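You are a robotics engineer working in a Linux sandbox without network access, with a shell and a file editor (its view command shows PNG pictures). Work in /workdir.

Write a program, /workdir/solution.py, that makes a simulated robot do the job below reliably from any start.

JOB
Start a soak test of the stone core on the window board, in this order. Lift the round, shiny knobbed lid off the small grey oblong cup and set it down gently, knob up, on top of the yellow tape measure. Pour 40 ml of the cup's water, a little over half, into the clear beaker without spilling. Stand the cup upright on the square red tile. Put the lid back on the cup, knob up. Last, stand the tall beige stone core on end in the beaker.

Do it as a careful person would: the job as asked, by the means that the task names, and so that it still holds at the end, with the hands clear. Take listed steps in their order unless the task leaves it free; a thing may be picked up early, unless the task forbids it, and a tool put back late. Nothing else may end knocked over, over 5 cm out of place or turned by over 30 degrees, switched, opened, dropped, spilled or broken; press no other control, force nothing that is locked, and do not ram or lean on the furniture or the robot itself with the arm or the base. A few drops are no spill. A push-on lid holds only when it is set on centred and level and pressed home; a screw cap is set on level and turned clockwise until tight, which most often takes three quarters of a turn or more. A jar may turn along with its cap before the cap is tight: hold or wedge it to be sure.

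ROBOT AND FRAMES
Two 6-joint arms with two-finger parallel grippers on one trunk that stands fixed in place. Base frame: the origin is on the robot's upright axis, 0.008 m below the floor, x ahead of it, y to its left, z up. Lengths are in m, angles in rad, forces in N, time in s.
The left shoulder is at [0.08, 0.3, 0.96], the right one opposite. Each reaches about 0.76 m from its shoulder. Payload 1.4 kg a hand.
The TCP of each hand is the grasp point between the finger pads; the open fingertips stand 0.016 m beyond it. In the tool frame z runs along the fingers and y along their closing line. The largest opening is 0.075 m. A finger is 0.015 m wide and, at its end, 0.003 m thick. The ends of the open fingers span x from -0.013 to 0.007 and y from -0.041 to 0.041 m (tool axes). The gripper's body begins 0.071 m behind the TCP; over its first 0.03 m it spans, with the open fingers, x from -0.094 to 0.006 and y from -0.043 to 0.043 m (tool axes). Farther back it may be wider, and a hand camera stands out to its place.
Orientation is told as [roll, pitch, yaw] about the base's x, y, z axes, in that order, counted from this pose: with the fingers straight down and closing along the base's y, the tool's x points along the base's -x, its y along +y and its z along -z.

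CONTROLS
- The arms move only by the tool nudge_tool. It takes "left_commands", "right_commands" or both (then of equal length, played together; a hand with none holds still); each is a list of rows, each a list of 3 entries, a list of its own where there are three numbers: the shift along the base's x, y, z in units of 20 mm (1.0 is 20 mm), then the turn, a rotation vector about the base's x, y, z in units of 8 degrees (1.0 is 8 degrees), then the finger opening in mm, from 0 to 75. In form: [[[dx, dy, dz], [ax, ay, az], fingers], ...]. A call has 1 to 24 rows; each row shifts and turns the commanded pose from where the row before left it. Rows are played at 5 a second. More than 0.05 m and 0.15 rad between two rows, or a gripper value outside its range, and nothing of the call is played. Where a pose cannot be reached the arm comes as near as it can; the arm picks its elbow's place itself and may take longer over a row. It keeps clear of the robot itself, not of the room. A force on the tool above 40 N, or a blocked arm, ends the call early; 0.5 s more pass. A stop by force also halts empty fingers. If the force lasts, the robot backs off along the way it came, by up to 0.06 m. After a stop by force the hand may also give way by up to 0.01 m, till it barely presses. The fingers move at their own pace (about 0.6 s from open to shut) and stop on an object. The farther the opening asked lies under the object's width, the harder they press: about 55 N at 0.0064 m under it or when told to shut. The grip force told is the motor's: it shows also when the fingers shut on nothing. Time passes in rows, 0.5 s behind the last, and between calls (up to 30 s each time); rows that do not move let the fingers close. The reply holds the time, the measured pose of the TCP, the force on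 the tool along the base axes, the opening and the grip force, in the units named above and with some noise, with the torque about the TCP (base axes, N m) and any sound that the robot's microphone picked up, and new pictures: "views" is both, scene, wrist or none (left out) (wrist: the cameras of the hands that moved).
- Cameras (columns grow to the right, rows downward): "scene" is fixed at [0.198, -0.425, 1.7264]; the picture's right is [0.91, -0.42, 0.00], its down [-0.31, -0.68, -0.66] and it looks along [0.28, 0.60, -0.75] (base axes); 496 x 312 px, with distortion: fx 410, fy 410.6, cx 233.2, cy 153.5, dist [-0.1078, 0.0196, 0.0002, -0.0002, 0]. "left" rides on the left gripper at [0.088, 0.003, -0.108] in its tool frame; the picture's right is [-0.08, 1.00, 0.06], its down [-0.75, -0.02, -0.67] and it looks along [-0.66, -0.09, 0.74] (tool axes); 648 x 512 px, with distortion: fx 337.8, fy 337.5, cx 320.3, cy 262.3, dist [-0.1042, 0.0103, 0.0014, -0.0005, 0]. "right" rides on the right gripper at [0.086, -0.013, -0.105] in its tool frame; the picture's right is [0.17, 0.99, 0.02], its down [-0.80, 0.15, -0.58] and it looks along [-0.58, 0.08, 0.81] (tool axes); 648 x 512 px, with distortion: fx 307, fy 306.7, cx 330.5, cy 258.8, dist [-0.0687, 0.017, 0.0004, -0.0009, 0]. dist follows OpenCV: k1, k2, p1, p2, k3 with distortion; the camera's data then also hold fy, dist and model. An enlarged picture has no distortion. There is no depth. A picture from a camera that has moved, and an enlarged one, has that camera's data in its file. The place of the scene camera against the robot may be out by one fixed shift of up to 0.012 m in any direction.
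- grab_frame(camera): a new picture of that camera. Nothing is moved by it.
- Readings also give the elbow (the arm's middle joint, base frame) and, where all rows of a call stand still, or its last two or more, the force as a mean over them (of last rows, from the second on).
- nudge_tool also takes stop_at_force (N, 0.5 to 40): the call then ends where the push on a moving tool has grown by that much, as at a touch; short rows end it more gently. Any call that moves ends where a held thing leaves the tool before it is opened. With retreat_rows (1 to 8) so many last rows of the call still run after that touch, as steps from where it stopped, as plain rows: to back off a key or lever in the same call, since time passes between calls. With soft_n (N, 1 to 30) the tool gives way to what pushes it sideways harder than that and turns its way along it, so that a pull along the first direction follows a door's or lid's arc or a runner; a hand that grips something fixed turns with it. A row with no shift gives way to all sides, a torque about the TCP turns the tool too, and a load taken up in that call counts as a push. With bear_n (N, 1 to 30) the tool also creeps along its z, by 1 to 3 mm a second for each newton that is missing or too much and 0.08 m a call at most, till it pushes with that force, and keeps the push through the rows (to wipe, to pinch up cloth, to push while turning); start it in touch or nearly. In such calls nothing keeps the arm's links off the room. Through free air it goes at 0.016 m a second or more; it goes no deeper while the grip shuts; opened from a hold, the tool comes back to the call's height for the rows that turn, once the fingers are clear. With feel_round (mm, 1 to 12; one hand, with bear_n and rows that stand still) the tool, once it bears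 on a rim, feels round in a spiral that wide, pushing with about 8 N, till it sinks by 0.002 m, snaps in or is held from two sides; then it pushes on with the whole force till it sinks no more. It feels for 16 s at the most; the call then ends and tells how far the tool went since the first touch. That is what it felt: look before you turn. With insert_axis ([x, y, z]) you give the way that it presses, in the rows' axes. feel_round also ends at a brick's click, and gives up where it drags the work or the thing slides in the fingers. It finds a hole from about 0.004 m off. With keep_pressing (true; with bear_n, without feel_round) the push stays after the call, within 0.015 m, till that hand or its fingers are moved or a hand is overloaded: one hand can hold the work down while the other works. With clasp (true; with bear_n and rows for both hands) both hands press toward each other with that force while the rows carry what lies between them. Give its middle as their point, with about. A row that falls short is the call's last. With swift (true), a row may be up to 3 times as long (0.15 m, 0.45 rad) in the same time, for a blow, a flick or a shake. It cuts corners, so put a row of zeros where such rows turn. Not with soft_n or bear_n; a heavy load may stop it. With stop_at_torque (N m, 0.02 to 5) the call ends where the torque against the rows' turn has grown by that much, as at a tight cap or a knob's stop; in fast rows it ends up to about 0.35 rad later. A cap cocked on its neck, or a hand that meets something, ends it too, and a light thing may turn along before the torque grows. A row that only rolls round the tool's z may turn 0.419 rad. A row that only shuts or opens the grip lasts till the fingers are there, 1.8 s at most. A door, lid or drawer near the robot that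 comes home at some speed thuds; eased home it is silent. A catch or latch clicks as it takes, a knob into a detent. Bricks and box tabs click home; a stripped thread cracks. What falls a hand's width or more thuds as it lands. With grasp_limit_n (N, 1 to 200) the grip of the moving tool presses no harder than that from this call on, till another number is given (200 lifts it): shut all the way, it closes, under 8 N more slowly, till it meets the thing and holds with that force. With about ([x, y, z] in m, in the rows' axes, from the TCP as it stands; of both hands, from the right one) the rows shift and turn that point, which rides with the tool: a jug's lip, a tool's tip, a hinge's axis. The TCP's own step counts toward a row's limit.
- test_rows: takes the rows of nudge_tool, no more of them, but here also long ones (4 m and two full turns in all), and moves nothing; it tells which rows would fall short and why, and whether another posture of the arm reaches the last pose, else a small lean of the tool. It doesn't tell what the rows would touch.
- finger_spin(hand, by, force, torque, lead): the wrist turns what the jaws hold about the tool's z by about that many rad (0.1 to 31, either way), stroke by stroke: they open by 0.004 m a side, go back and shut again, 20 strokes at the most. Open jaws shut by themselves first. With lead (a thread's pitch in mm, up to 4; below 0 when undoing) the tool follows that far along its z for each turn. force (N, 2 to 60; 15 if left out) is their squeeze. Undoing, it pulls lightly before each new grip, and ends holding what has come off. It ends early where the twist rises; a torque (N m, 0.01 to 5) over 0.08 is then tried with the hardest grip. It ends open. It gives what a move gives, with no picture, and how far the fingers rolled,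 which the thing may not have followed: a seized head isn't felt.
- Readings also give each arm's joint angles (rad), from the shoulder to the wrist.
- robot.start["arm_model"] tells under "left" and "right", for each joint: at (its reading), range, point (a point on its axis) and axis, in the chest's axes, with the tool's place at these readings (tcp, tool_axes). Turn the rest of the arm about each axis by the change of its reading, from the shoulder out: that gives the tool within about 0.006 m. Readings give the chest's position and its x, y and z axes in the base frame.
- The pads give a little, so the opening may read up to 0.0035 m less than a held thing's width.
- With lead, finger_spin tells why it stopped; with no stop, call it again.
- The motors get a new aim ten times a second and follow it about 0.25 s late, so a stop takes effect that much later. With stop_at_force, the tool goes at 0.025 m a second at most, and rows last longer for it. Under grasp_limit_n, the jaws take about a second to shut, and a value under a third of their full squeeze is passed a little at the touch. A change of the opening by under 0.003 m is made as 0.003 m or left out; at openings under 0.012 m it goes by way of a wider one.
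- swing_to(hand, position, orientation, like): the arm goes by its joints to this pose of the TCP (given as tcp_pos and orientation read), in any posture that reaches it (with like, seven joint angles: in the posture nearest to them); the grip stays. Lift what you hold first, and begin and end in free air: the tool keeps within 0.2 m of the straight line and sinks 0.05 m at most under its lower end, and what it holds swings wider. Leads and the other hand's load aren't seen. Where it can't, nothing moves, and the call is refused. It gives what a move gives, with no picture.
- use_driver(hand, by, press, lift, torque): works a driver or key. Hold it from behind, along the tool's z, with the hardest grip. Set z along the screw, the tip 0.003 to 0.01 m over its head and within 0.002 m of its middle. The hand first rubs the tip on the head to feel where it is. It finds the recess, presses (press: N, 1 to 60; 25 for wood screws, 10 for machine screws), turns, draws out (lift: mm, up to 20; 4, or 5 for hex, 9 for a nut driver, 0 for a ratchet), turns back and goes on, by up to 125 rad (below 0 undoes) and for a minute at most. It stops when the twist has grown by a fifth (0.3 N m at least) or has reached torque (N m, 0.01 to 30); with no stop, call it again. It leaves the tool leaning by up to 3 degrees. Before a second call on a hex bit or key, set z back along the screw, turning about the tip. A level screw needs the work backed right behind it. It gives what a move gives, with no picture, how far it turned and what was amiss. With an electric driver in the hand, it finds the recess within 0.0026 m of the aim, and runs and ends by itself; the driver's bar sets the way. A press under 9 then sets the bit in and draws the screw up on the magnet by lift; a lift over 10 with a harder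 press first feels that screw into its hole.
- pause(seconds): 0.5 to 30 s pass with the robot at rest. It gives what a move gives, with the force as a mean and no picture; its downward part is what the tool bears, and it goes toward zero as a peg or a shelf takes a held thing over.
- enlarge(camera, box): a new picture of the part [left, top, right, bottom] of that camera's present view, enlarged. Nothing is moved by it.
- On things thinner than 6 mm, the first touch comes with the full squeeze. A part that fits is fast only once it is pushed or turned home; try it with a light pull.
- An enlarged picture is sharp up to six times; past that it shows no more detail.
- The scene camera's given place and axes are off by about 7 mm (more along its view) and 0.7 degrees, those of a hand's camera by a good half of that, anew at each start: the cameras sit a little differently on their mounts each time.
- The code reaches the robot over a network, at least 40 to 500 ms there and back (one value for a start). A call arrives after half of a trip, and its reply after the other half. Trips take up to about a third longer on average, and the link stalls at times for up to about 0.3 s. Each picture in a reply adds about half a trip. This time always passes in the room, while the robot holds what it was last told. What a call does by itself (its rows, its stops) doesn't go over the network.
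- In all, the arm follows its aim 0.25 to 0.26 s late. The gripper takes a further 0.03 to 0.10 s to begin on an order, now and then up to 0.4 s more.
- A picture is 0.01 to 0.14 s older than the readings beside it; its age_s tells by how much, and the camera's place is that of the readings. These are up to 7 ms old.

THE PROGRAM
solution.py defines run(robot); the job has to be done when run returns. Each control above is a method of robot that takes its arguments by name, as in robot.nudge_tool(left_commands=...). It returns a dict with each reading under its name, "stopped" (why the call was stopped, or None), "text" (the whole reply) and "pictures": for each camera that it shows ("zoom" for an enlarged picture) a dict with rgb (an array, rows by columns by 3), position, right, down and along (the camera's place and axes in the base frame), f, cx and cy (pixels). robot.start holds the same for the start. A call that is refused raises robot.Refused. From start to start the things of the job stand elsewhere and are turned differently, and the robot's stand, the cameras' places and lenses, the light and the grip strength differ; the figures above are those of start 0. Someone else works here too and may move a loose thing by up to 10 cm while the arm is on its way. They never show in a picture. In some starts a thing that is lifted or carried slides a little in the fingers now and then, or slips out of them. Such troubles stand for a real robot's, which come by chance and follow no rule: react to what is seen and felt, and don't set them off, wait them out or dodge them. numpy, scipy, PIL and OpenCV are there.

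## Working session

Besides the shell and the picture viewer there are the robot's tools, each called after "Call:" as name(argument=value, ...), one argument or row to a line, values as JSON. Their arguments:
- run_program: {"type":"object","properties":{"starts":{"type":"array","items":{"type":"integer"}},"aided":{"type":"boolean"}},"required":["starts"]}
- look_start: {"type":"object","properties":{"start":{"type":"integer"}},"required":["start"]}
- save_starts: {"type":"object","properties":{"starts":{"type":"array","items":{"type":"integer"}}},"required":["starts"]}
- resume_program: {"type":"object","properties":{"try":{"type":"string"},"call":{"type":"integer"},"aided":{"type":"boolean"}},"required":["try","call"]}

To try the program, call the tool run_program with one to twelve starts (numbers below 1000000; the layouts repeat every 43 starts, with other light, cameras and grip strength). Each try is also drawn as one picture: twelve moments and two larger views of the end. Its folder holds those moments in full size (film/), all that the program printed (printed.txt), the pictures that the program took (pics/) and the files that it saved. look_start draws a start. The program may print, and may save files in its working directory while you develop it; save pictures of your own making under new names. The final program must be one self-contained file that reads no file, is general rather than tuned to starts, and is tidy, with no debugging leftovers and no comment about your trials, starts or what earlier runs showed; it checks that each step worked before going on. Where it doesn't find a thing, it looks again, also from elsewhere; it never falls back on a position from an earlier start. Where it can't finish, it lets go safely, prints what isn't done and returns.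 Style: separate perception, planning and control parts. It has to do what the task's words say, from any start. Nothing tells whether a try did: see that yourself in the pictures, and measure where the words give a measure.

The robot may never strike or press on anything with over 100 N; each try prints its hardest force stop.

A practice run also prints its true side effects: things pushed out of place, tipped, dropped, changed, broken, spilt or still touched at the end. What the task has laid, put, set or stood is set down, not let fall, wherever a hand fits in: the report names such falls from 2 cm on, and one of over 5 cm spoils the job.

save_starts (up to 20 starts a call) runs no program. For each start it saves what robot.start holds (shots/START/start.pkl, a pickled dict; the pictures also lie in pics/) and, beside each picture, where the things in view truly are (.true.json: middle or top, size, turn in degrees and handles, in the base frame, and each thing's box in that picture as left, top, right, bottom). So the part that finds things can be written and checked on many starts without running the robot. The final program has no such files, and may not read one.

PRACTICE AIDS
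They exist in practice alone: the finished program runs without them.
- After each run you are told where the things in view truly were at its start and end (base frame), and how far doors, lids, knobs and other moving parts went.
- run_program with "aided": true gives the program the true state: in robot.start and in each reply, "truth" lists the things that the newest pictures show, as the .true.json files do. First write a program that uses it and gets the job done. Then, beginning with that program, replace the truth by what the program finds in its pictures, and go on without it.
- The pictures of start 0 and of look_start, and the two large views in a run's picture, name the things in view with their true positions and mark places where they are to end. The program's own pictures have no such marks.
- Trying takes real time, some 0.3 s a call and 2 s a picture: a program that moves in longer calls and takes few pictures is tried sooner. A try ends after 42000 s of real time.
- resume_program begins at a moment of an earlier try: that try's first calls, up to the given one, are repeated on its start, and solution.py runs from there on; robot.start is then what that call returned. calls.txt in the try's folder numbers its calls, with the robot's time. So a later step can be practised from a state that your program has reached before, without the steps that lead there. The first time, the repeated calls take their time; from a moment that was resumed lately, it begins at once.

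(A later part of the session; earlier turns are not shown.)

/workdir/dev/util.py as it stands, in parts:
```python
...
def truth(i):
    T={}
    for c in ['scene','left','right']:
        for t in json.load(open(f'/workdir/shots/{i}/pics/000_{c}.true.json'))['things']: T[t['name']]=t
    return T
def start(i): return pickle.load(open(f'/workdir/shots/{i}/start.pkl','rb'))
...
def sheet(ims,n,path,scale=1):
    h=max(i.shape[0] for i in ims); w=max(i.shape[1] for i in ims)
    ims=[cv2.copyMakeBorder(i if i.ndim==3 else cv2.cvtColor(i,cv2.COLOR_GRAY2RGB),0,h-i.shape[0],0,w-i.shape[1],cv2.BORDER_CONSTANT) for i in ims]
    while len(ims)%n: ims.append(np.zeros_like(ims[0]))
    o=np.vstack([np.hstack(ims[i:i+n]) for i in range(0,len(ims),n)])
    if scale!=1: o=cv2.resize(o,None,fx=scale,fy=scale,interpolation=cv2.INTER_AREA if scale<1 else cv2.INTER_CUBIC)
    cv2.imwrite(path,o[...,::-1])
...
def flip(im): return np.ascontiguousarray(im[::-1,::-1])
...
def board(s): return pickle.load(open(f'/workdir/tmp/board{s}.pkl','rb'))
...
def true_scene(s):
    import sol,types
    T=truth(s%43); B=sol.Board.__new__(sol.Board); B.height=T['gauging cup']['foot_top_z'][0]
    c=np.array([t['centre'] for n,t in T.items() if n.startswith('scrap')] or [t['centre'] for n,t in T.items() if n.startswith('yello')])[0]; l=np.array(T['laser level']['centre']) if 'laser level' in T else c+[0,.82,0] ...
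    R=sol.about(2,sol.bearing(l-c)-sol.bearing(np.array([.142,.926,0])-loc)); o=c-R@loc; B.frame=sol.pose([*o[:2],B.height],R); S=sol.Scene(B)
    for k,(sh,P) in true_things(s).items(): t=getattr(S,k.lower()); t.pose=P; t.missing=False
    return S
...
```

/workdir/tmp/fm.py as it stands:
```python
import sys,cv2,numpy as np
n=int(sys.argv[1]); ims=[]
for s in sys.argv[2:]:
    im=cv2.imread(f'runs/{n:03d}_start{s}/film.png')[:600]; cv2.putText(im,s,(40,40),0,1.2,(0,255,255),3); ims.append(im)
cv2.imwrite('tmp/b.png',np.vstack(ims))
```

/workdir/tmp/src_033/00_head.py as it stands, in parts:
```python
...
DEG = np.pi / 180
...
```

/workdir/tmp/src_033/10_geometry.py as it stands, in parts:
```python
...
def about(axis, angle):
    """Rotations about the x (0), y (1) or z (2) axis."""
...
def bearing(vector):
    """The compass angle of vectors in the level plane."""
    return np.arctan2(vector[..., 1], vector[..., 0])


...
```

```bash
cd /workdir && python3 tmp/fm.py 33 38 40 41 42; python3 tmp/lv.py 33 '{38:(.615,.212,.917,.618,.207),40:(.604,.212,.915,.609,.213),41:(.392,.164,.908,.394,.166),42:(.48,.231,.906,.484,.23)}'; cat dev/util.py; cat tmp/kin.py; cat tmp/kk.sh
```

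```text
38 /182_left.json score 0.51 shown 1.00
40 /187_left.json score 0.44 shown 1.00
41 /190_left.json score 0.45 shown 1.00
42 /205_left.json score 0.48 shown 1.00
import json,pickle,numpy as np,cv2
def truth(i):
    T={}
    for c in ['scene','left','right']:
        for t in json.load(open(f'/workdir/shots/{i}/pics/000_{c}.true.json'))['things']: T[t['name']]=t
    return T
def start(i): return pickle.load(open(f'/workdir/shots/{i}/start.pkl','rb'))
def proj(p,X):
    X=np.asarray(X,float); d=X-p['position']
    z=d@p['along']; x=d@p['right']/z; y=d@p['down']/z
    k=p.get('dist',np.zeros(5)); r=x*x+y*y; g=1+k[0]*r+k[1]*r*r
    return np.stack([p['f']*(x*g+2*k[2]*x*y+k[3]*(r+2*x*x))+p['cx'],p.get('fy',p['f'])*(y*g+k[2]*(r+2*y*y)+2*k[3]*x*y)+p['cy']],-1)
def sheet(ims,n,path,scale=1):
    h=max(i.shape[0] for i in ims); w=max(i.shape[1] for i in ims)
    ims=[cv2.copyMakeBorder(i if i.ndim==3 else cv2.cvtColor(i,cv2.COLOR_GRAY2RGB),0,h-i.shape[0],0,w-i.shape[1],cv2.BORDER_CONSTANT) for i in ims]
    while len(ims)%n: ims.append(np.zeros_like(ims[0]))
    o=np.vstack([np.hstack(ims[i:i+n]) for i in range(0,len(ims),n)])
    if scale!=1: o=cv2.resize(o,None,fx=scale,fy=scale,interpolation=cv2.INTER_AREA if scale<1 else cv2.INTER_CUBIC)
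    cv2.imwrite(path,o[...,::-1])
def circ(c,r,z,n=48):
    a=np.linspace(0,2*np.pi,n); return np.c_[c[0]+r*np.cos(a),c[1]+r*np.sin(a),z+0*a]
def rect(c,s,yaw,z):
    a=np.radians(yaw); u=np.array([np.cos(a),np.sin(a)]); v=np.array([-u[1],u[0]])
    P=[np.r_[np.array(c[:2])+i*u*s[0]/2+j*v*s[1]/2,z] for i,j in [(1,1),(1,-1),(-1,-1),(-1,1),(1,1)]]
    return np.vstack([np.linspace(P[i],P[i+1],10) for i in range(4)])
def curves(T):
    C=[]
    for n,t in T.items():
        if n in('plug',): C.append(circ(t['centre'],.034,t['foot_top_z'][0]))
        if n in('test beaker','stone core'): C+=[circ(t['centre'],t['size'][1]/2,z) for z in t['foot_top_z']]
        if n in('gauging cup','lifted quarry tile','tape measure'): C+=[rect(t['centre'],t['size'],t['yaw'],z) for z in t['foot_top_z']]
    return C
def draw(p,C,col=(0,255,0),im=None):
    im=p['rgb'].copy() if im is None else im
    for c in C:
        d=c-p['position']
        if ((d@p['along'])<0.4*np.linalg.norm(d,axis=1)).any(): continue
        cv2.polylines(im,[np.round(proj(p,c)*16).astype(np.int32)],False,col,1,cv2.LINE_AA,4)
    return im
def runlog(n,s="*"):
    import glob; return pickle.load(open(glob.glob(f'/workdir/runs/{n:03d}_start{s}/log.pkl')[0],'rb'))
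def flip(im): return np.ascontiguousarray(im[::-1,::-1])
def posture_of(r,side,link,load=0):
    import sol
    from scipy.spatial.transform import Rotation
    T=sol.pose(r[side+'_tcp_pos'],Rotation.from_euler('xyz',r[side+'_orientation']).as_matrix()@sol.FINGERS_DOWN)
    q=link.inverse(T)[0]; P=sol.Posture(T,q,r[side+'_opening'],load)
    if 'cmd' in r and r['cmd'][0]==side: P.way=-np.tanh((q-link.inverse(sol.pose(*r['cmd'][1:]))[0])/.004)
    return P
def dots(v,X,im=None,col=(0,255,0),k=1):
    if im is None: im=cv2.resize(v.rgb,None,fx=k,fy=k,interpolation=cv2.INTER_CUBIC)
    for u in v.project(X):
        x,y=np.round((u+.5)*k-.5).astype(int)
        if 0<=x<im.shape[1] and 0<=y<im.shape[0]: im[y,x]=col
    return im
def fat(v,X,k=1,im=None,col=(0,255,0)):
    if im is None: im=cv2.resize(v.rgb,None,fx=k,fy=k,interpolation=cv2.INTER_CUBIC)
    for u in v.project(X): cv2.circle(im,tuple(np.round(((u+.5)*k-.5)*16).astype(int).tolist()),12,col,-1,cv2.LINE_AA,4)
    return im
def mkview(d,P,E):
    import sol
    v=sol.View.__new__(sol.View); v.rgb=d['rgb']; v.lens=sol.Lens.__new__(sol.Lens); v.lens.__dict__=d['lens']; v.given=d['given']; v.errors=E; v.posture=sol.Posture(**P) if P else None; v.place(); return v
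def survey(s):
    import sol,glob
    o=pickle.load(open(sorted(glob.glob(f'/workdir/runs/*_start{s}/survey.pkl'))[-1],'rb')); E=sol.ArmErrors(sol.Linkage(start(s%43),'left'))
    return [mkview(d,P,E) for d,P in o['views']],o
NAMES={'plug':'LID','gauging cup':'CUP','test beaker':'BEAKER','stone core':'CORE','lifted quarry tile':'TILE','tape measure':'TAPE'}
def true_things(s):
    import sol
    T=truth(s%43) if isinstance(s,int) else s
    return {k:(getattr(sol,k),sol.pose([*T[n]['centre'][:2],T[n]['foot_top_z'][0]],sol.about(2,np.radians(T[n]['yaw'])))) for n,k in NAMES.items() if n in T}
def board(s): return pickle.load(open(f'/workdir/tmp/board{s}.pkl','rb'))
def crop(v,P,size=300,pad=8,marks=True):
    u=v.project(P); u=u[u[:,0]>-500]; c=(u.min(0)+u.max(0))/2; h=(u.max(0)-u.min(0)).max()/2+pad; k=size/2/h
    up=v.project(P.mean(0)+[0,0,.01])-v.project(P.mean(0)); up/=np.linalg.norm(up); R=k*np.array([[-up[1],up[0]],-up]); M=np.c_[R,size/2-R@c]
    im=cv2.warpAffine(v.rgb,M,(size,size),flags=cv2.INTER_CUBIC)
    if marks:
        for x in u@R.T+M[:,2]: cv2.circle(im,tuple(np.round(x*16).astype(int).tolist()),8,(0,255,0),-1,cv2.LINE_AA,4)
    return im
def true_scene(s):
    import sol,types
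    T=truth(s%43); B=sol.Board.__new__(sol.Board); B.height=T['gauging cup']['foot_top_z'][0]
    c=np.array([t['centre'] for n,t in T.items() if n.startswith('scrap')] or [t['centre'] for n,t in T.items() if n.startswith('yello')])[0]; l=np.array(T['laser level']['centre']) if 'laser level' in T else c+[0,.82,0]; loc=np.array([.143,.105,0] if any(n.startswith('scrap') for n in T) else [.045,.159,0])
    R=sol.about(2,sol.bearing(l-c)-sol.bearing(np.array([.142,.926,0])-loc)); o=c-R@loc; B.frame=sol.pose([*o[:2],B.height],R); S=sol.Scene(B)
    for k,(sh,P) in true_things(s).items(): t=getattr(S,k.lower()); t.pose=P; t.missing=False
    return S
def arm(s,side):
    import sol,types
    return sol.Hand(types.SimpleNamespace(start=start(s%43)),side)
def rec(n,s):
    f=open(f'/workdir/runs/{n:03d}_start{s}/rec.pkl','rb')
    while True:
        try: yield pickle.load(f)
        except EOFError: return
def calls(n,s,lo=0,hi=10**6):
    i=-1
    for name,k,r in rec(n,s):
        if name!='joints': i+=1
        if i>hi: return
        if i>=lo: yield i,name,k,r
class Replay:
    """feeds a run's recorded replies to a (slightly) changed program"""
    Refused=KeyError
    def __init__(s,n,st,stop=10**6): s.it=((a,b,c) for a,b,c in rec(n,st) if a!='joints'); s.start=next(s.it)[2]; s.n=0; s.stop=stop; s.truth={}
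    def __getattr__(s,name):
        def call(**k):
            if s.n>=s.stop: raise StopIteration
            a,b,c=next(s.it); s.n+=1; assert a==name,(s.n,a,name)
            s.truth.update({t['name']:t for t in c.get('truth') or []})
            return c
        return call
def samples(pat='*'):
    "yields (run name, Scene as after the look, sample)"
    import glob,sol
    for f in sorted(glob.glob(f'/workdir/tmp/ups{pat}.pkl')):
        B,size,ups=pickle.load(open(f,'rb'))
        for u in ups:
            S=sol.Scene(B); S.tape.shape=sol.TAPE.scaled(size)
            for t in S.things: t.pose,t.missing=u['after'][t.name]
            yield f[16:-4],S,u
TN={'lid':'plug','cup':'gauging cup','tape measure':'tape measure','core':'stone core','beaker':'test beaker','tile':'lifted quarry tile'}
"""kinematic simulation of the whole job with true poses"""
import sys,time,types; sys.path.insert(0,'/workdir/dev')
from util import *; import sol; from sol import *
ROWS=[0]; OUT=[]
def _send(self,c,**k):
    j,sp=self.errors.nominal.inverse(c); ROWS[0]+=len(c)+4
    if sp.min()<-.03: OUT.append('!limit %.2f %s %s'%(sp.min(),'/'.join(f.name for f in __import__('traceback').extract_stack()[-6:-2]),j[sp.argmin()].round(2)))
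    self._note(self.aim,self.opening or W[0]); self.command=c[-1]
W=[0]; Arm._send=_send; ArmErrors.true_tool=lambda s,p:p.tool
def pic(self):
    v=copy(self.view); v.posture=self.posture; v.given=self.aim@self.mount; v.place(); self.view=v; ROWS[0]+=4; return v
Arm.picture=pic; Arm.close_up=lambda s,p:None; sol.seat=lambda v,t,g:g; sol.calibrate_mount=lambda v:None; Board.align=lambda *a:True
def mw(v,c): return (74*ML if J.water.full is None else 34*ML),.8
sol.gauge=mw
def chk(self,t,v):
    s=max([x[2] for x in self._fitter(t,[v])._sightings(t.pose)] or [0]); SH[t.name]=s
    if s>.5: t.missing=False
    return s>.3
SH={}; Scene.check=chk
tk=Hand.take
def take(self,m): W[0]=m.grasps.width; OUT.append(self.side[0].upper()+':'+m.thing.name+'*'*(W[0]<.01)); tk(self,m)
Arm.weigh=lambda s:None
Hand.take=take
rk=Planner.route
def route(self,a,b):
    try: p=rk(self,a,b)
    except Trouble:
        pickle.dump((self,a,b),open('/workdir/tmp/route.pkl','wb')); raise
    run=np.r_[0,norm(np.diff(p[:,:3,3],axis=0),axis=1).cumsum()]; c=self._clearance(p,self.linkage.inverse(p)[0]); r=self._risk(c,run[:,None])
    if r>.4: k=(np.minimum(c[0],c[-1])-c.min(0)).argmax(); OUT.append('risk%.1f(o%d %dmm)'%(r,k,1000*c.min(0)[k]))
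    return p
Planner.route=route
sol.print=lambda *a: OUT.append(' '.join(map(str,a))) if not str(a[0]).startswith(('Done','Poured')) else None
def jiggle(S,rng):
    t=S.things[rng.integers(1,6)]
    for _ in range(100):
        d=about(2,rng.uniform(0,7))[:,0]*rng.uniform(.04,.1); P=shifted(t.pose,d)@pose(rotation=about(2,rng.uniform(-.5,.5))); X=apply(P,skin(t.shape.corners,.01)); B=apply(inv(S.board.frame),X)
        if B[:,0].min()>.01 and B[:,0].max()<.255 and B[:,1].min()>.14 and B[:,1].max()<.81 and min(x.distance(X).min() for o in S.things[1:] if o is not t for x in o.solids())>.012:
            t.pose=P
            if t is S.cup: S.lid.pose=shifted(S.lid.pose,d)
            return t.name
for s in eval(sys.argv[1]):
    S=true_scene(s%100); OUT.clear(); ROWS[0]=0; t=time.process_time()
    if s>=100: OUT.append('(%s moved)'%jiggle(S,np.random.default_rng(s)))
    J=Job(types.SimpleNamespace(start=start(s%100),pause=lambda seconds:0,Refused=KeyError))
    def survey_():
        J.scene=J.left.scene=S
        for h,p in ((J.left,TOURS['left'][-1]),(J.right,RESTS['right'])): h.aim=p; h._note(p,.075)
    J.survey=survey_; J.run(); print(s,'sim %.0fs cpu %.0fs'%(ROWS[0]*.2,time.process_time()-t),*OUT[:14],flush=True)
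export OMP_NUM_THREADS=1; cd /workdir
python3 tmp/kin.py "list($1)[::2]" > tmp/k0.txt 2>&1 & python3 tmp/kin.py "list($1)[1::2]" > tmp/k1.txt 2>&1; wait
cat tmp/k0.txt tmp/k1.txt | sort -n | grep -v "^[0-9]* sim [0-9]*s cpu [0-9]*s \(([a-z ]*) \)\?L:lid L:cup L:lid L:core$" | cut -c1-${2:-170}
```

View /workdir/tmp/b.png

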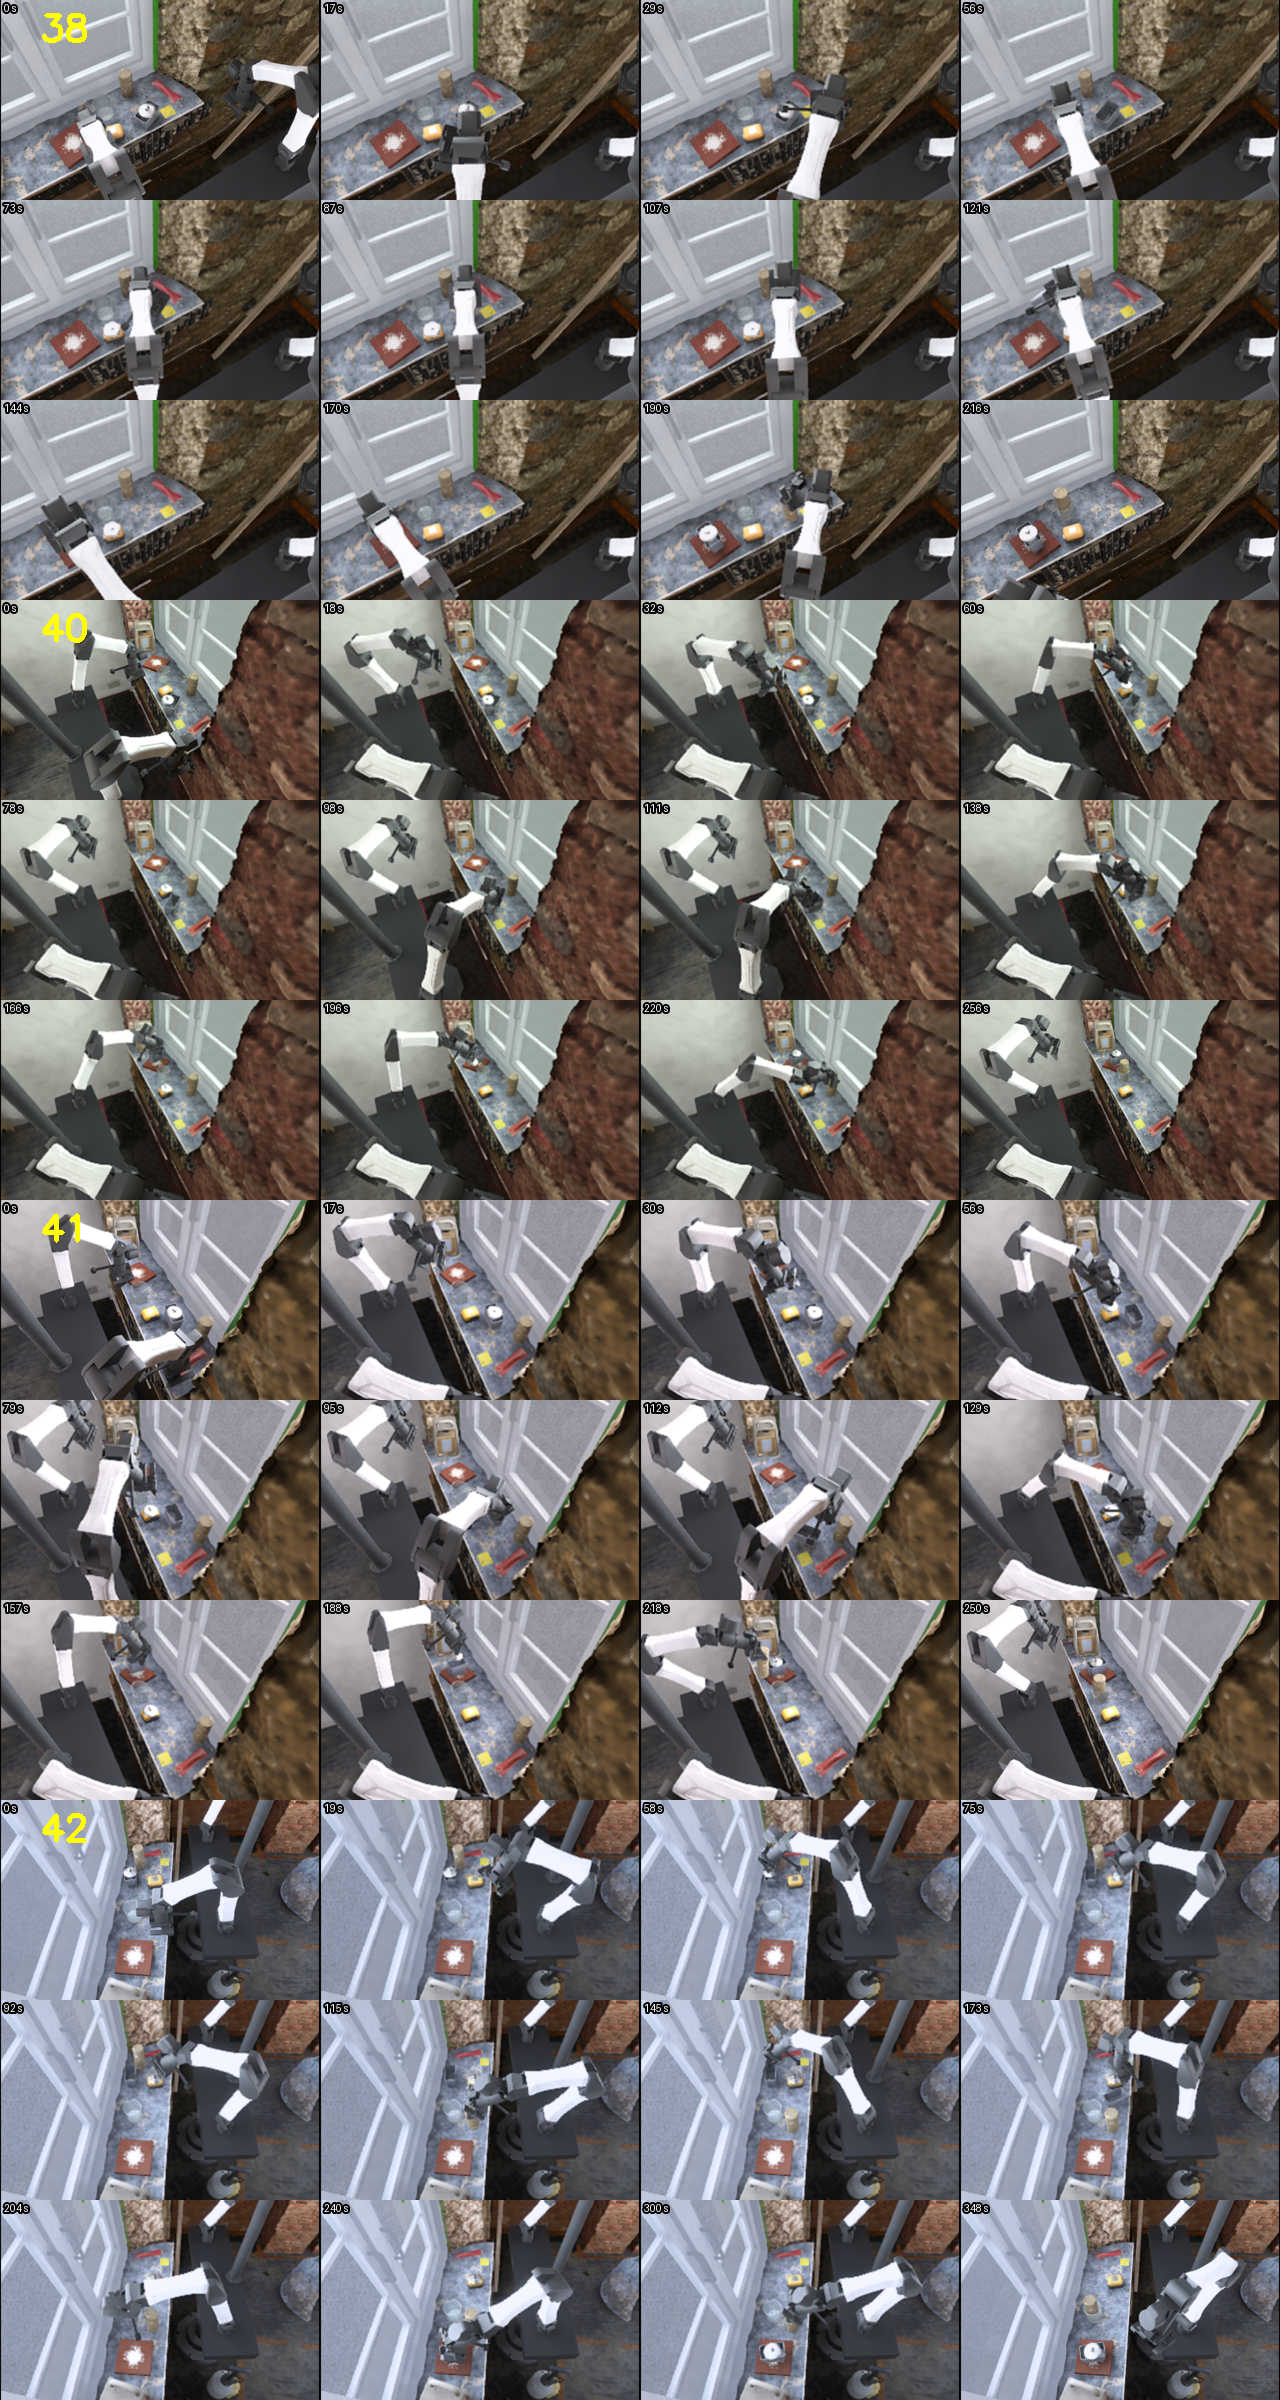

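View /workdir/tmp/a.png

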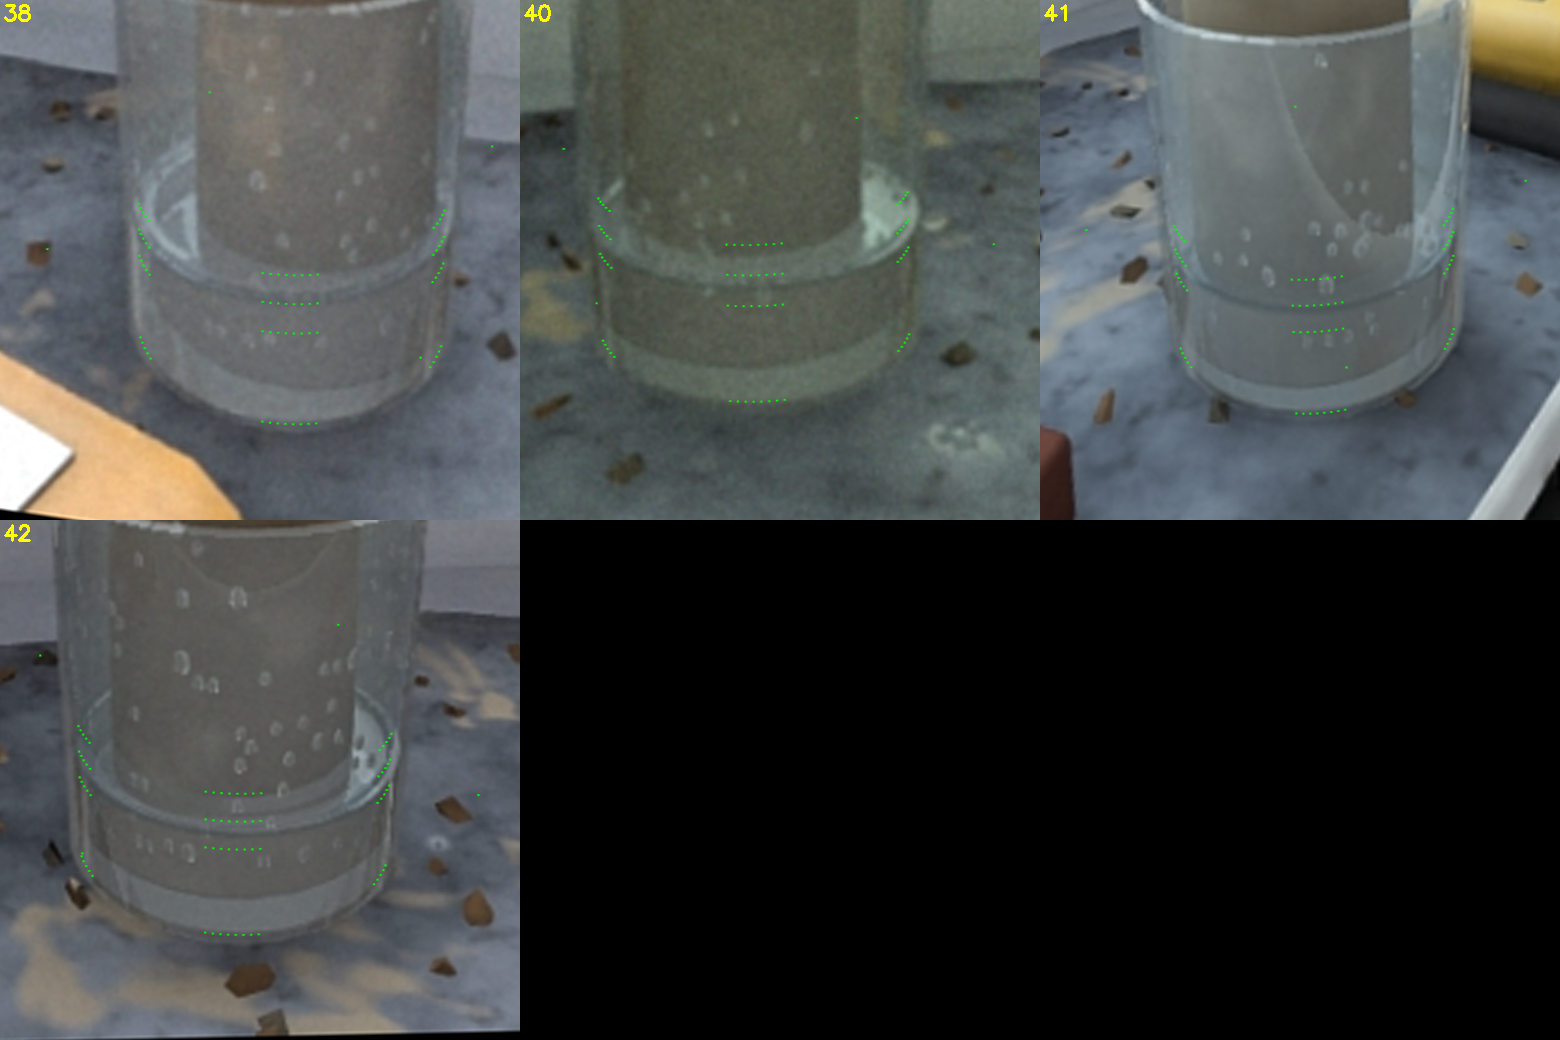

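```bash
cd /workdir && cat > tmp/h1.py <<'E'
import sys; sys.path.insert(0,'/workdir/dev')
from util import *; import sol; from sol import *
np.set_printoptions(precision=3,suppress=True,linewidth=200)
for s in (39,82,125,168,211,0):
    T=truth(s); print(s,{n:(np.round(t['centre'],3).tolist(),t['yaw'],np.round(t['size'],3).tolist()) for n,t in T.items()} if s in(39,0) else list(T))
for s in range(43):
    S=true_scene(s); st=start(s); F=S.board.frame
    print(s,F[:3,3],'%.1f'%(bearing(F[:3,0])/DEG),'R',np.array(st['right_tcp_pos']),'L',np.array(st['left_tcp_pos']),'cam',np.array(st['pictures']['scene']['position']),np.array(st['pictures']['scene']['along']))
E
python3 tmp/h1.py; ls runs/033_start39 runs/033_start39/film | head -40
```

```text
runs/033_start39:
calls.txt
film
film.png
pics
printed.txt
solution.py

runs/033_start39/film:
00_0s.png
01_6s.png
02_6s.png
03_12s.png
04_17s.png
05_17s.png
06_23s.png
07_23s.png
08_28s.png
09_35s.png
10_35s.png
11_35s.pngTraceback (most recent call last):
  File "/workdir/tmp/h1.py", line 5, in <module>
    T=truth(s); print(s,{n:(np.round(t['centre'],3).tolist(),t['yaw'],np.round(t['size'],3).tolist()) for n,t in T.items()} if s in(39,0) else list(T))
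                                                             ~^^^^^^^
KeyError: 'yaw'
```

```bash
cd /workdir && sed -i "s/t\['yaw'\],np.round(t\['size'\],3)/t.get('yaw'),np.round(t.get('size',[0]),3)/" tmp/h1.py && python3 tmp/h1.py
```

```text
39 {'plug': ([0.638, -0.116, 0.945], -177.0, [0.068, 0.068, 0.027]), 'tape measure': ([0.63, 0.074, 0.884], -151.0, [0.084, 0.065, 0.055]), 'gauging cup': ([0.638, -0.116, 0.894], -177.0, [0.1, 0.06, 0.075]), 'test beaker': ([0.742, -0.02, 0.902], 120.0, [0.082, 0.08, 0.09]), 'lifted quarry tile': ([0.779, 0.256, 0.867], -173.0, [0.15, 0.15, 0.02]), 'stone core': ([0.574, -0.258, 0.929], 142.0, [0.056, 0.056, 0.145]), 'yellow card': ([0.421, -0.172, 0.858], None, [0]), 'scrap of red barrier tape': ([0.465, -0.274, 0.862], None, [0]), 'tape measure hook': ([0.593, 0.053, 0.869], None, [0])}
82 ['plug', 'tape measure', 'gauging cup', 'test beaker', 'lifted quarry tile', 'stone core', 'yellow card', 'scrap of red barrier tape', 'tape measure hook']
125 ['plug', 'tape measure', 'gauging cup', 'test beaker', 'lifted quarry tile', 'stone core', 'yellow card', 'scrap of red barrier tape', 'tape measure hook']
168 ['plug', 'tape measure', 'gauging cup', 'test beaker', 'lifted quarry tile', 'stone core', 'yellow card', 'scrap of red barrier tape', 'tape measure hook']
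211 ['plug', 'tape measure', 'gauging cup', 'test beaker', 'lifted quarry tile', 'stone core', 'yellow card', 'scrap of red barrier tape', 'tape measure hook']
0 {'plug': ([0.442, -0.056, 0.961], 100.0, [0.068, 0.068, 0.027]), 'tape measure': ([0.431, 0.08, 0.899], 145.0, [0.079, 0.062, 0.052]), 'gauging cup': ([0.442, -0.056, 0.91], 100.0, [0.1, 0.06, 0.075]), 'test beaker': ([0.55, 0.109, 0.918], 87.0, [0.082, 0.08, 0.09]), 'lifted quarry tile': ([0.505, 0.3, 0.883], 157.0, [0.15, 0.15, 0.02]), 'stone core': ([0.543, -0.148, 0.945], -9.0, [0.056, 0.056, 0.145]), 'yellow card': ([0.402, -0.178, 0.874], None, [0]), 'scrap of red barrier tape': ([0.493, -0.242, 0.878], None, [0]), 'tape measure hook': ([0.398, 0.103, 0.885], None, [0]), 'laser level power button': ([0.521, 0.597, 0.915], None, [0]), 'laser level': ([0.584, 0.573, 0.993], -111.0, [0.165, 0.155, 0.241]), 'laser level head': ([0.589, 0.571, 1.028], None, [0])}
0 [ 0.339 -0.33   0.873] -6.4 R [ 0.297 -0.247  0.884] L [0.305 0.299 0.888] cam [ 0.198 -0.425  1.726] [ 0.276  0.599 -0.752]
1 [ 0.396 -0.261  0.86 ] 6.8 R [ 0.303 -0.298  0.884] L [0.304 0.3   0.885] cam [-0.302  0.644  2.013] [ 0.515 -0.377 -0.77 ]
2 [ 0.324 -0.258  0.857] 4.9 R [ 0.235 -0.461  1.034] L [0.305 0.3   1.033] cam [ 0.194 -0.694  1.684] [ 0.128  0.815 -0.566]
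3 [ 0.375 -0.258  0.875] 5.7 R [ 0.293 -0.375  0.884] L [0.292 0.378 0.884] cam [ 0.038 -0.651  1.577] [ 0.338  0.704 -0.625]
4 [ 0.333 -0.223  0.858] 5.8 R [ 0.242 -0.465  1.034] L [0.303 0.3   1.032] cam [ 0.219 -0.59   1.793] [ 0.096  0.724 -0.683]
5 [ 0.305 -0.297  0.865] -4.3 R [ 0.307 -0.302  1.034] L [0.307 0.302 1.029] cam [ 0.184 -0.415  1.784] [ 0.255  0.555 -0.791]
6 [ 0.476 -0.349  0.86 ] -2.2 R [ 0.396 -0.303  0.884] L [0.394 0.299 0.888] cam [ 0.205 -0.405  1.741] [ 0.368  0.449 -0.815]
7 [ 0.361 -0.244  0.863] 6.2 R [ 0.292 -0.377  0.884] L [0.305 0.299 0.884] cam [-0.093  0.365  1.827] [ 0.441 -0.287 -0.85 ]
8 [ 0.362 -0.236  0.868] 2.5 R [ 0.235 -0.461  1.034] L [0.305 0.303 1.033] cam [ 0.278 -0.663  1.749] [ 0.062  0.797 -0.601]
9 [ 0.283 -0.327  0.868] -3.3 R [ 0.39  -0.224  1.038] L [0.305 0.3   1.031] cam [0.206 0.289 1.908] [ 0.123 -0.209 -0.97 ]
10 [ 0.369 -0.27   0.872] 5.0 R [ 0.293 -0.376  0.884] L [0.306 0.299 0.885] cam [ 0.138 -0.535  1.76 ] [ 0.229  0.567 -0.791]
11 [ 0.518 -0.297  0.871] 3.8 R [ 0.396 -0.301  0.884] L [0.398 0.301 0.885] cam [ 0.354 -0.534  1.702] [ 0.21   0.707 -0.675]
12 [ 0.404 -0.358  0.869] -5.3 R [ 0.306 -0.299  0.884] L [0.393 0.299 0.893] cam [0.519 0.701 1.616] [-0.049 -0.693 -0.719]
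13 [ 0.363 -0.276  0.859] 4.4 R [ 0.237 -0.462  1.034] L [0.305 0.303 1.033] cam [ 0.006 -1.199  2.199] [ 0.199  0.703 -0.683]
14 [ 0.375 -0.305  0.859] 3.6 R [ 0.389 -0.219  0.886] L [0.301 0.302 0.89 ] cam [0.027 0.517 1.722] [ 0.332 -0.456 -0.826]
15 [ 0.395 -0.266  0.859] 7.5 R [ 0.303 -0.3    0.884] L [0.307 0.3   0.885] cam [ 0.334 -0.46   1.759] [ 0.037  0.655 -0.754]
16 [ 0.404 -0.222  0.869] 7.3 R [ 0.306 -0.3    0.885] L [0.306 0.3   0.885] cam [ 0.269 -0.661  2.082] [ 0.101  0.656 -0.748]
17 [ 0.412 -0.349  0.862] -4.3 R [ 0.306 -0.299  0.884] L [0.396 0.303 0.886] cam [ 0.049 -0.437  1.676] [ 0.448  0.494 -0.745]
18 [ 0.409 -0.26   0.861] 7.2 R [ 0.302 -0.302  0.884] L [0.306 0.301 0.884] cam [ 0.2   -0.698  2.024] [ 0.158  0.688 -0.708]
19 [ 0.3   -0.317  0.861] -0.7 R [ 0.389 -0.221  0.886] L [0.307 0.301 0.887] cam [-0.057  0.822  1.897] [ 0.312 -0.604 -0.733]
20 [ 0.35  -0.278  0.856] -4.2 R [ 0.298 -0.244  0.884] L [0.303 0.302 0.887] cam [0.233 0.773 1.559] [ 0.147 -0.716 -0.683]
21 [ 0.31  -0.228  0.856] 4.4 R [ 0.237 -0.461  1.034] L [0.304 0.298 1.033] cam [ 0.015 -0.685  1.634] [ 0.277  0.701 -0.657]
22 [ 0.337 -0.316  0.866] -5.0 R [ 0.388 -0.222  0.885] L [0.303 0.3   0.891] cam [-0.002  0.503  1.694] [ 0.382 -0.467 -0.797]
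23 [ 0.448 -0.271  0.861] -1.6 R [ 0.306 -0.3    0.884] L [0.397 0.297 0.885] cam [ 0.252 -0.521  1.72 ] [ 0.281  0.693 -0.664]
24 [ 0.382 -0.256  0.871] -1.2 R [ 0.292 -0.378  0.884] L [0.306 0.3   0.884] cam [0.218 0.86  1.591] [ 0.174 -0.71  -0.683]
25 [ 0.359 -0.296  0.874] 3.2 R [ 0.298 -0.242  0.884] L [0.292 0.376 0.885] cam [ 0.031 -0.462  1.632] [ 0.378  0.61  -0.697]
26 [ 0.325 -0.254  0.874] -1.3 R [ 0.237 -0.462  1.034] L [0.308 0.298 1.033] cam [0.473 0.671 1.821] [-0.079 -0.473 -0.877]
27 [ 0.284 -0.329  0.87 ] -1.5 R [ 0.388 -0.222  1.035] L [0.305 0.3   1.033] cam [-0.142 -0.625  1.882] [ 0.485  0.59  -0.646]
28 [ 0.524 -0.239  0.865] -0.1 R [ 0.398 -0.303  0.884] L [0.305 0.302 0.885] cam [0.067 0.396 1.836] [ 0.396 -0.287 -0.873]
29 [ 0.499 -0.332  0.868] -2.4 R [ 0.399 -0.303  0.884] L [0.396 0.297 0.886] cam [ 0.289 -0.38   1.809] [ 0.272  0.53  -0.803]
30 [ 0.4   -0.278  0.86 ] 6.7 R [ 0.305 -0.3    0.884] L [0.299 0.245 0.885] cam [ 0.145 -0.498  1.69 ] [ 0.238  0.609 -0.757]
31 [ 0.299 -0.356  0.863] -3.4 R [ 0.299 -0.244  0.884] L [0.307 0.298 0.885] cam [0.194 0.598 1.693] [ 0.181 -0.567 -0.804]
32 [ 0.316 -0.309  0.862] -3.5 R [ 0.385 -0.221  0.885] L [0.399 0.3   0.888] cam [ 0.103 -0.439  1.625] [ 0.405  0.588 -0.7  ]
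33 [ 0.335 -0.307  0.873] -5.5 R [ 0.299 -0.245  0.884] L [0.307 0.302 0.885] cam [0.483 0.64  1.724] [-0.079 -0.539 -0.838]
34 [ 0.346 -0.286  0.873] 2.7 R [ 0.297 -0.246  0.884] L [0.305 0.3   0.885] cam [ 0.104 -0.777  1.86 ] [ 0.24   0.688 -0.685]
35 [ 0.348 -0.24   0.874] 5.8 R [ 0.238 -0.461  1.034] L [0.323 0.302 1.034] cam [ 0.11  -0.739  1.605] [ 0.197  0.756 -0.624]
36 [ 0.337 -0.297  0.857] -4.3 R [ 0.301 -0.245  0.883] L [0.396 0.3   0.885] cam [-0.112 -0.531  1.964] [ 0.472  0.523 -0.71 ]
37 [ 0.463 -0.252  0.872] 6.4 R [ 0.308 -0.3    0.885] L [0.306 0.301 0.886] cam [0.206 0.617 1.743] [ 0.254 -0.517 -0.818]
38 [ 0.446 -0.181  0.872] -0.1 R [ 0.308 -0.302  0.885] L [0.397 0.3   0.886] cam [0.009 0.326 1.827] [ 0.48  -0.277 -0.833]
39 [ 0.322 -0.379  0.857] -0.1 R [ 0.386 -0.219  0.887] L [0.398 0.301 0.886] cam [0.687 0.591 1.761] [-0.098 -0.507 -0.856]
40 [ 0.443 -0.284  0.87 ] -5.2 R [ 0.305 -0.299  0.884] L [0.396 0.3   0.886] cam [ 0.165 -0.524  1.682] [ 0.34   0.584 -0.737]
41 [ 0.289 -0.332  0.863] -3.8 R [ 0.299 -0.244  0.884] L [0.307 0.301 0.885] cam [ 0.121 -0.448  1.668] [ 0.289  0.573 -0.767]
42 [ 0.27  -0.269  0.861] -4.7 R [ 0.24  -0.462  1.149] L [0.306 0.297 0.885] cam [0.35  0.706 1.769] [-0.009 -0.519 -0.855]
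```

```bash
cd /workdir && python3 - <<'E'
s=open('dev/util.py').read()
s=s.replace("o=c-R@loc; B.frame","R=sol.about(2,np.radians(-37.8)) if s%43==39 else R; o=c-R@loc; B.frame")
open('dev/util.py','w').write(s)
E
cat dev/ed.py dev/build.py; cat dev/spy.py dev/dry.py; OMP_NUM_THREADS=1 python3 tmp/kin.py "[39]"; cat runs/033_start39/calls.txt | head -20; head -30 runs/033_start39/printed.txt
```

```text
def sub(f,a,b):
    import glob
    f=glob.glob('/workdir/src/'+f+'*')[0] if '/' not in f else f
    s=open(f).read(); assert s.count(a)==1,(f,s.count(a),a); open(f,'w').write(s.replace(a,b))
import glob,sys
def build(extra=()):
    return '\n\n'.join(open(f).read().rstrip('\n')+'\n' for f in sorted(glob.glob('/workdir/src/*.py'))+list(extra))
if __name__=='__main__':
    open('/workdir/dev/sol.py','w').write(build())
    open('/workdir/solution.py','w').write(build(sys.argv[1:]))
import pickle as _pk, time as _tm, traceback as _tb
cv2.setNumThreads(1)
np.set_printoptions(precision=1,suppress=True,linewidth=220)
_LOG=open('trace.txt','w'); _REC=open('rec.pkl','wb'); _ST=dict(n=0,t=0,pic=0,truth={},job=None)
def _say(*a): print('[%d %.0fs]'%(_ST['n'],_ST['t']),*a,file=_LOG,flush=True)
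class _Spy:
    def __init__(s,robot): s.robot=robot; s.start=robot.start; s.Refused=robot.Refused; _pk.dump(('start',{},dict(robot.start)),_REC)
    def __getattr__(s,name):
        def call(**k):
            r=getattr(s.robot,name)(**k); _ST['n']+=1; _ST['t']=r.get('time_s',_ST['t']); _pk.dump((name,k,dict(r)),_REC); _REC.flush()
            for t in r.get('truth') or []:
                o=_ST['truth'].get(t['name']); _ST['truth'][t['name']]=t; j=_ST['job']
                held=[_N[h.held.name] for h in j.hands if h.held]
                if o and not o.get('held') and t['name'] not in held and norm(np.subtract(t['centre'],o['centre']))>.004: _say('!! TRUE MOVE',t['name'],o['centre'],t['centre'],t.get('tilt'))
                t['held']=t['name'] in held
            if r.get('stopped'): _say('!! STOPPED',r['stopped'],[l for l in r['text'].split('\n') if not l.startswith(('left','right','chest'))])
            elif 'leant' in r.get('text','') or 'out of reach' in r.get('text','') or 'sound' in r.get('text',''): _say('!! TEXT',[l for l in r['text'].split('\n') if not l.startswith(('left','right','chest'))])
            return r
        return call
_N={'lid':'plug','cup':'gauging cup','tape measure':'tape measure','core':'stone core','beaker':'test beaker','tile':'lifted quarry tile'}
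def _wrap(cls,name,after):
    f=getattr(cls,name)
    def g(self,*a,**k):
        r=f(self,*a,**k); after(self,r,*a,**k); return r
    setattr(cls,name,g)
def _announce(cls,name):
    f=getattr(cls,name)
    def g(self,*a,**k):
        _say('>>',getattr(self,'side',''),name,*[getattr(x,'thing',x).name for x in a if isinstance(x,(Thing,Move))],'cpu %.0f'%_tm.process_time())
        try: return f(self,*a,**k)
        except Trouble as e: _say('!! TROUBLE in',name,e); raise
    setattr(cls,name,g)
for _n in 'take put pour measure_water inspect back_off let_go'.split(): _announce(Hand,_n)
def _sent(self,r,c,**k):
    e=step_between(self.aim,self.tool); q=self.errors.nominal.inverse(self.command)[0]
    _say('   mv',self.side[0],len(c),'at',np.int32(self.aim[:3,3]*1000),'err',e[:3]*1000,e[3:]/DEG,'open %.1f'%(1000*self.posture.opening))
    _pk.dump(('joints',dict(side=self.side,n=len(c),cmd=q,read=self.posture.joints,way=self.way,trim=self.trim,load=self.load,t=_ST['t']),{}),_REC)
_wrap(Arm,'_send',_sent)
_FITS=[]
_wrap(OutlineFitter,'fit',lambda self,r,frame:_FITS.append((self.outline,r,frame)))
def _looked(self,seen):
    o=[]
    H=[x for x in _FITS if self.held and x[0]==self.held.shape.outline]
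    if len(H)>1: b=max(H,key=lambda x:x[1].merit); _FITS[:len(H)]=[H[0]]+[(b[0],b[1],H[0][2])]*(b is not H[0])
    for ol,f,fr in _FITS:
        for t in self.scene.things:
            if ol==t.shape.outline and f.shown>.2: o.append('%s%s %d/%d %s%s'%('H:' if t is self.held else '+' if t in seen else '?' if t.missing else '.',t.name[:4],100*f.shown,100*f.support,(f.pose-fr)[:3,3]*1000,step_between(fr,f.pose)[3:]/DEG if t is self.held else ''))
    _FITS.clear(); _say('   look',*o)
    if _ST['truth']:
        o=[]
        for t in seen+[self.held]*bool(self.held):
            T=_ST['truth'].get(_N[t.name])
            if T: o.append('%s %s%s'%(t.name[:4],np.int32(np.round(((t.foot+t.top)/2-T['centre'])*1000)),' tilt %.1f/%d'%(lean(t.pose)/DEG,T['tilt']) if t is self.held else ''))
        _say('     vs truth',*o)
_wrap(Hand,'look',_looked)
_al=Board.align
def _align(self,view,*a):
    t=view.tool; ok=_al(self,view,*a); e=step_between(t,view.tool)
    if not ok or norm(e[:3])>.0007: _say('     align',ok,e[:3]*1000,e[3:]/DEG)
    return ok
Board.align=_align
_wrap(Tactics,'next_move',lambda self,m,*a:_say('== move',m.arm.side,m.thing.name,'to',m.place.base.name if m.place.base else 'spot','pitch %.0f cost %.1f'%(180-lean(m.hold.grasp)/DEG,m.cost)))
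_wrap(Hand,'measure_water',lambda self,v,*a:_say('== water %.1f'%(v/ML)))
def run(robot):
    try:
        _ST['job']=j=Job(_Spy(robot)); j.run()
    except Exception: _say(_tb.format_exc()); print(_tb.format_exc()[-500:])
    _say('end cpu %.0f'%_tm.process_time())
def _dry(self,water,keep):
    beaker=self.scene.beaker
    way,cost=self.planner().pour(beaker,inv(self.grip)); _say('== dry pour',way/DEG,cost)
    if np.isinf(cost): raise BadGrip('no pour')
    t=pouring(beaker,*way,0)@inv(self.grip); self.inspect(beaker,t); self._expect_firm(); self.go(t); self.look(); water.left=None; water.full+=DOSE
Hand.pour=_dry
39 sim 107s cpu 19s R:lid Trouble: no hand can bring the cup to its place risk0.5(o14 19mm) Trouble: no hand can bring the cup to its place Trouble: no hand can bring the cup to its place Trouble: no hand can bring the cup to its place Trouble: no hand can bring the cup to its place Trouble: no hand can bring the cup to its place Trouble: no hand can bring the cup to its place Trouble: no hand can bring the cup to its place NOT done: pour 40 ml into the beaker and stand the cup on the tile NOT done: put the lid back on the cup NOT done: stand the core in the beaker NOT done: check that all still stands in its place
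1 1.0 s nudge_tool
2 2.8 s nudge_tool
3 6.1 s nudge_tool
4 8.3 s nudge_tool
5 9.1 s nudge_tool
6 10.1 s nudge_tool
7 11.9 s nudge_tool
8 12.7 s nudge_tool
9 14.2 s nudge_tool
10 15.4 s nudge_tool
11 16.2 s nudge_tool
12 17.2 s nudge_tool
13 18.4 s nudge_tool
14 19.2 s nudge_tool
15 20.9 s nudge_tool
16 22.1 s nudge_tool
17 22.9 s nudge_tool
18 24.6 s nudge_tool
19 25.8 s nudge_tool
20 26.6 s nudge_tool
Trouble: the right arm stopped: stopped in row 14 (right hand): the arm was blocked (hand on something outside); the commanded pose is now the measured one
Trouble: the right arm stopped: stopped in row 2 (right hand): the arm was blocked (hand on something outside); the commanded pose is now the measured one
Trouble: the right arm stopped: stopped in row 5 (right hand): the arm was blocked (forearm on something outside); the commanded pose is now the measured one
Trouble: the right arm stopped: stopped in row 2 (right hand): the arm was blocked; the commanded pose is now the measured one
Trouble: the right arm stopped: stopped in row 6 (right hand): the arm was blocked; the commanded pose is now the measured one
Trouble: the right arm stopped: stopped in row 6 (right hand): the arm was blocked (forearm on something outside); the commanded pose is now the measured one
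Trouble: the right arm stopped: stopped in row 6 (right hand): the arm was blocked (forearm on something outside); the commanded pose is now the measured one
Trouble: the right arm stopped: stopped in row 3 (right hand): the arm was blocked; the commanded pose is now the measured one
NOT done: find the things
NOT done: set the lid on the tape measure
NOT done: pour 40 ml into the beaker and stand the cup on the tile
NOT done: put the lid back on the cup
NOT done: stand the core in the beaker
NOT done: check that all still stands in its place
```

```bash
cd /workdir && python3 - <<'E'
import sys; sys.path.insert(0,'dev')
from util import *
ims=[]
for s in (39,82):
    p=start(s)['pictures']
    ims+=[cv2.resize(p['scene']['rgb'],(814,512),interpolation=cv2.INTER_CUBIC),flip(p['left']['rgb']),flip(p['right']['rgb'])]
sheet(ims,3,'tmp/a.png',.75)
E
```

```text
(no output)
```

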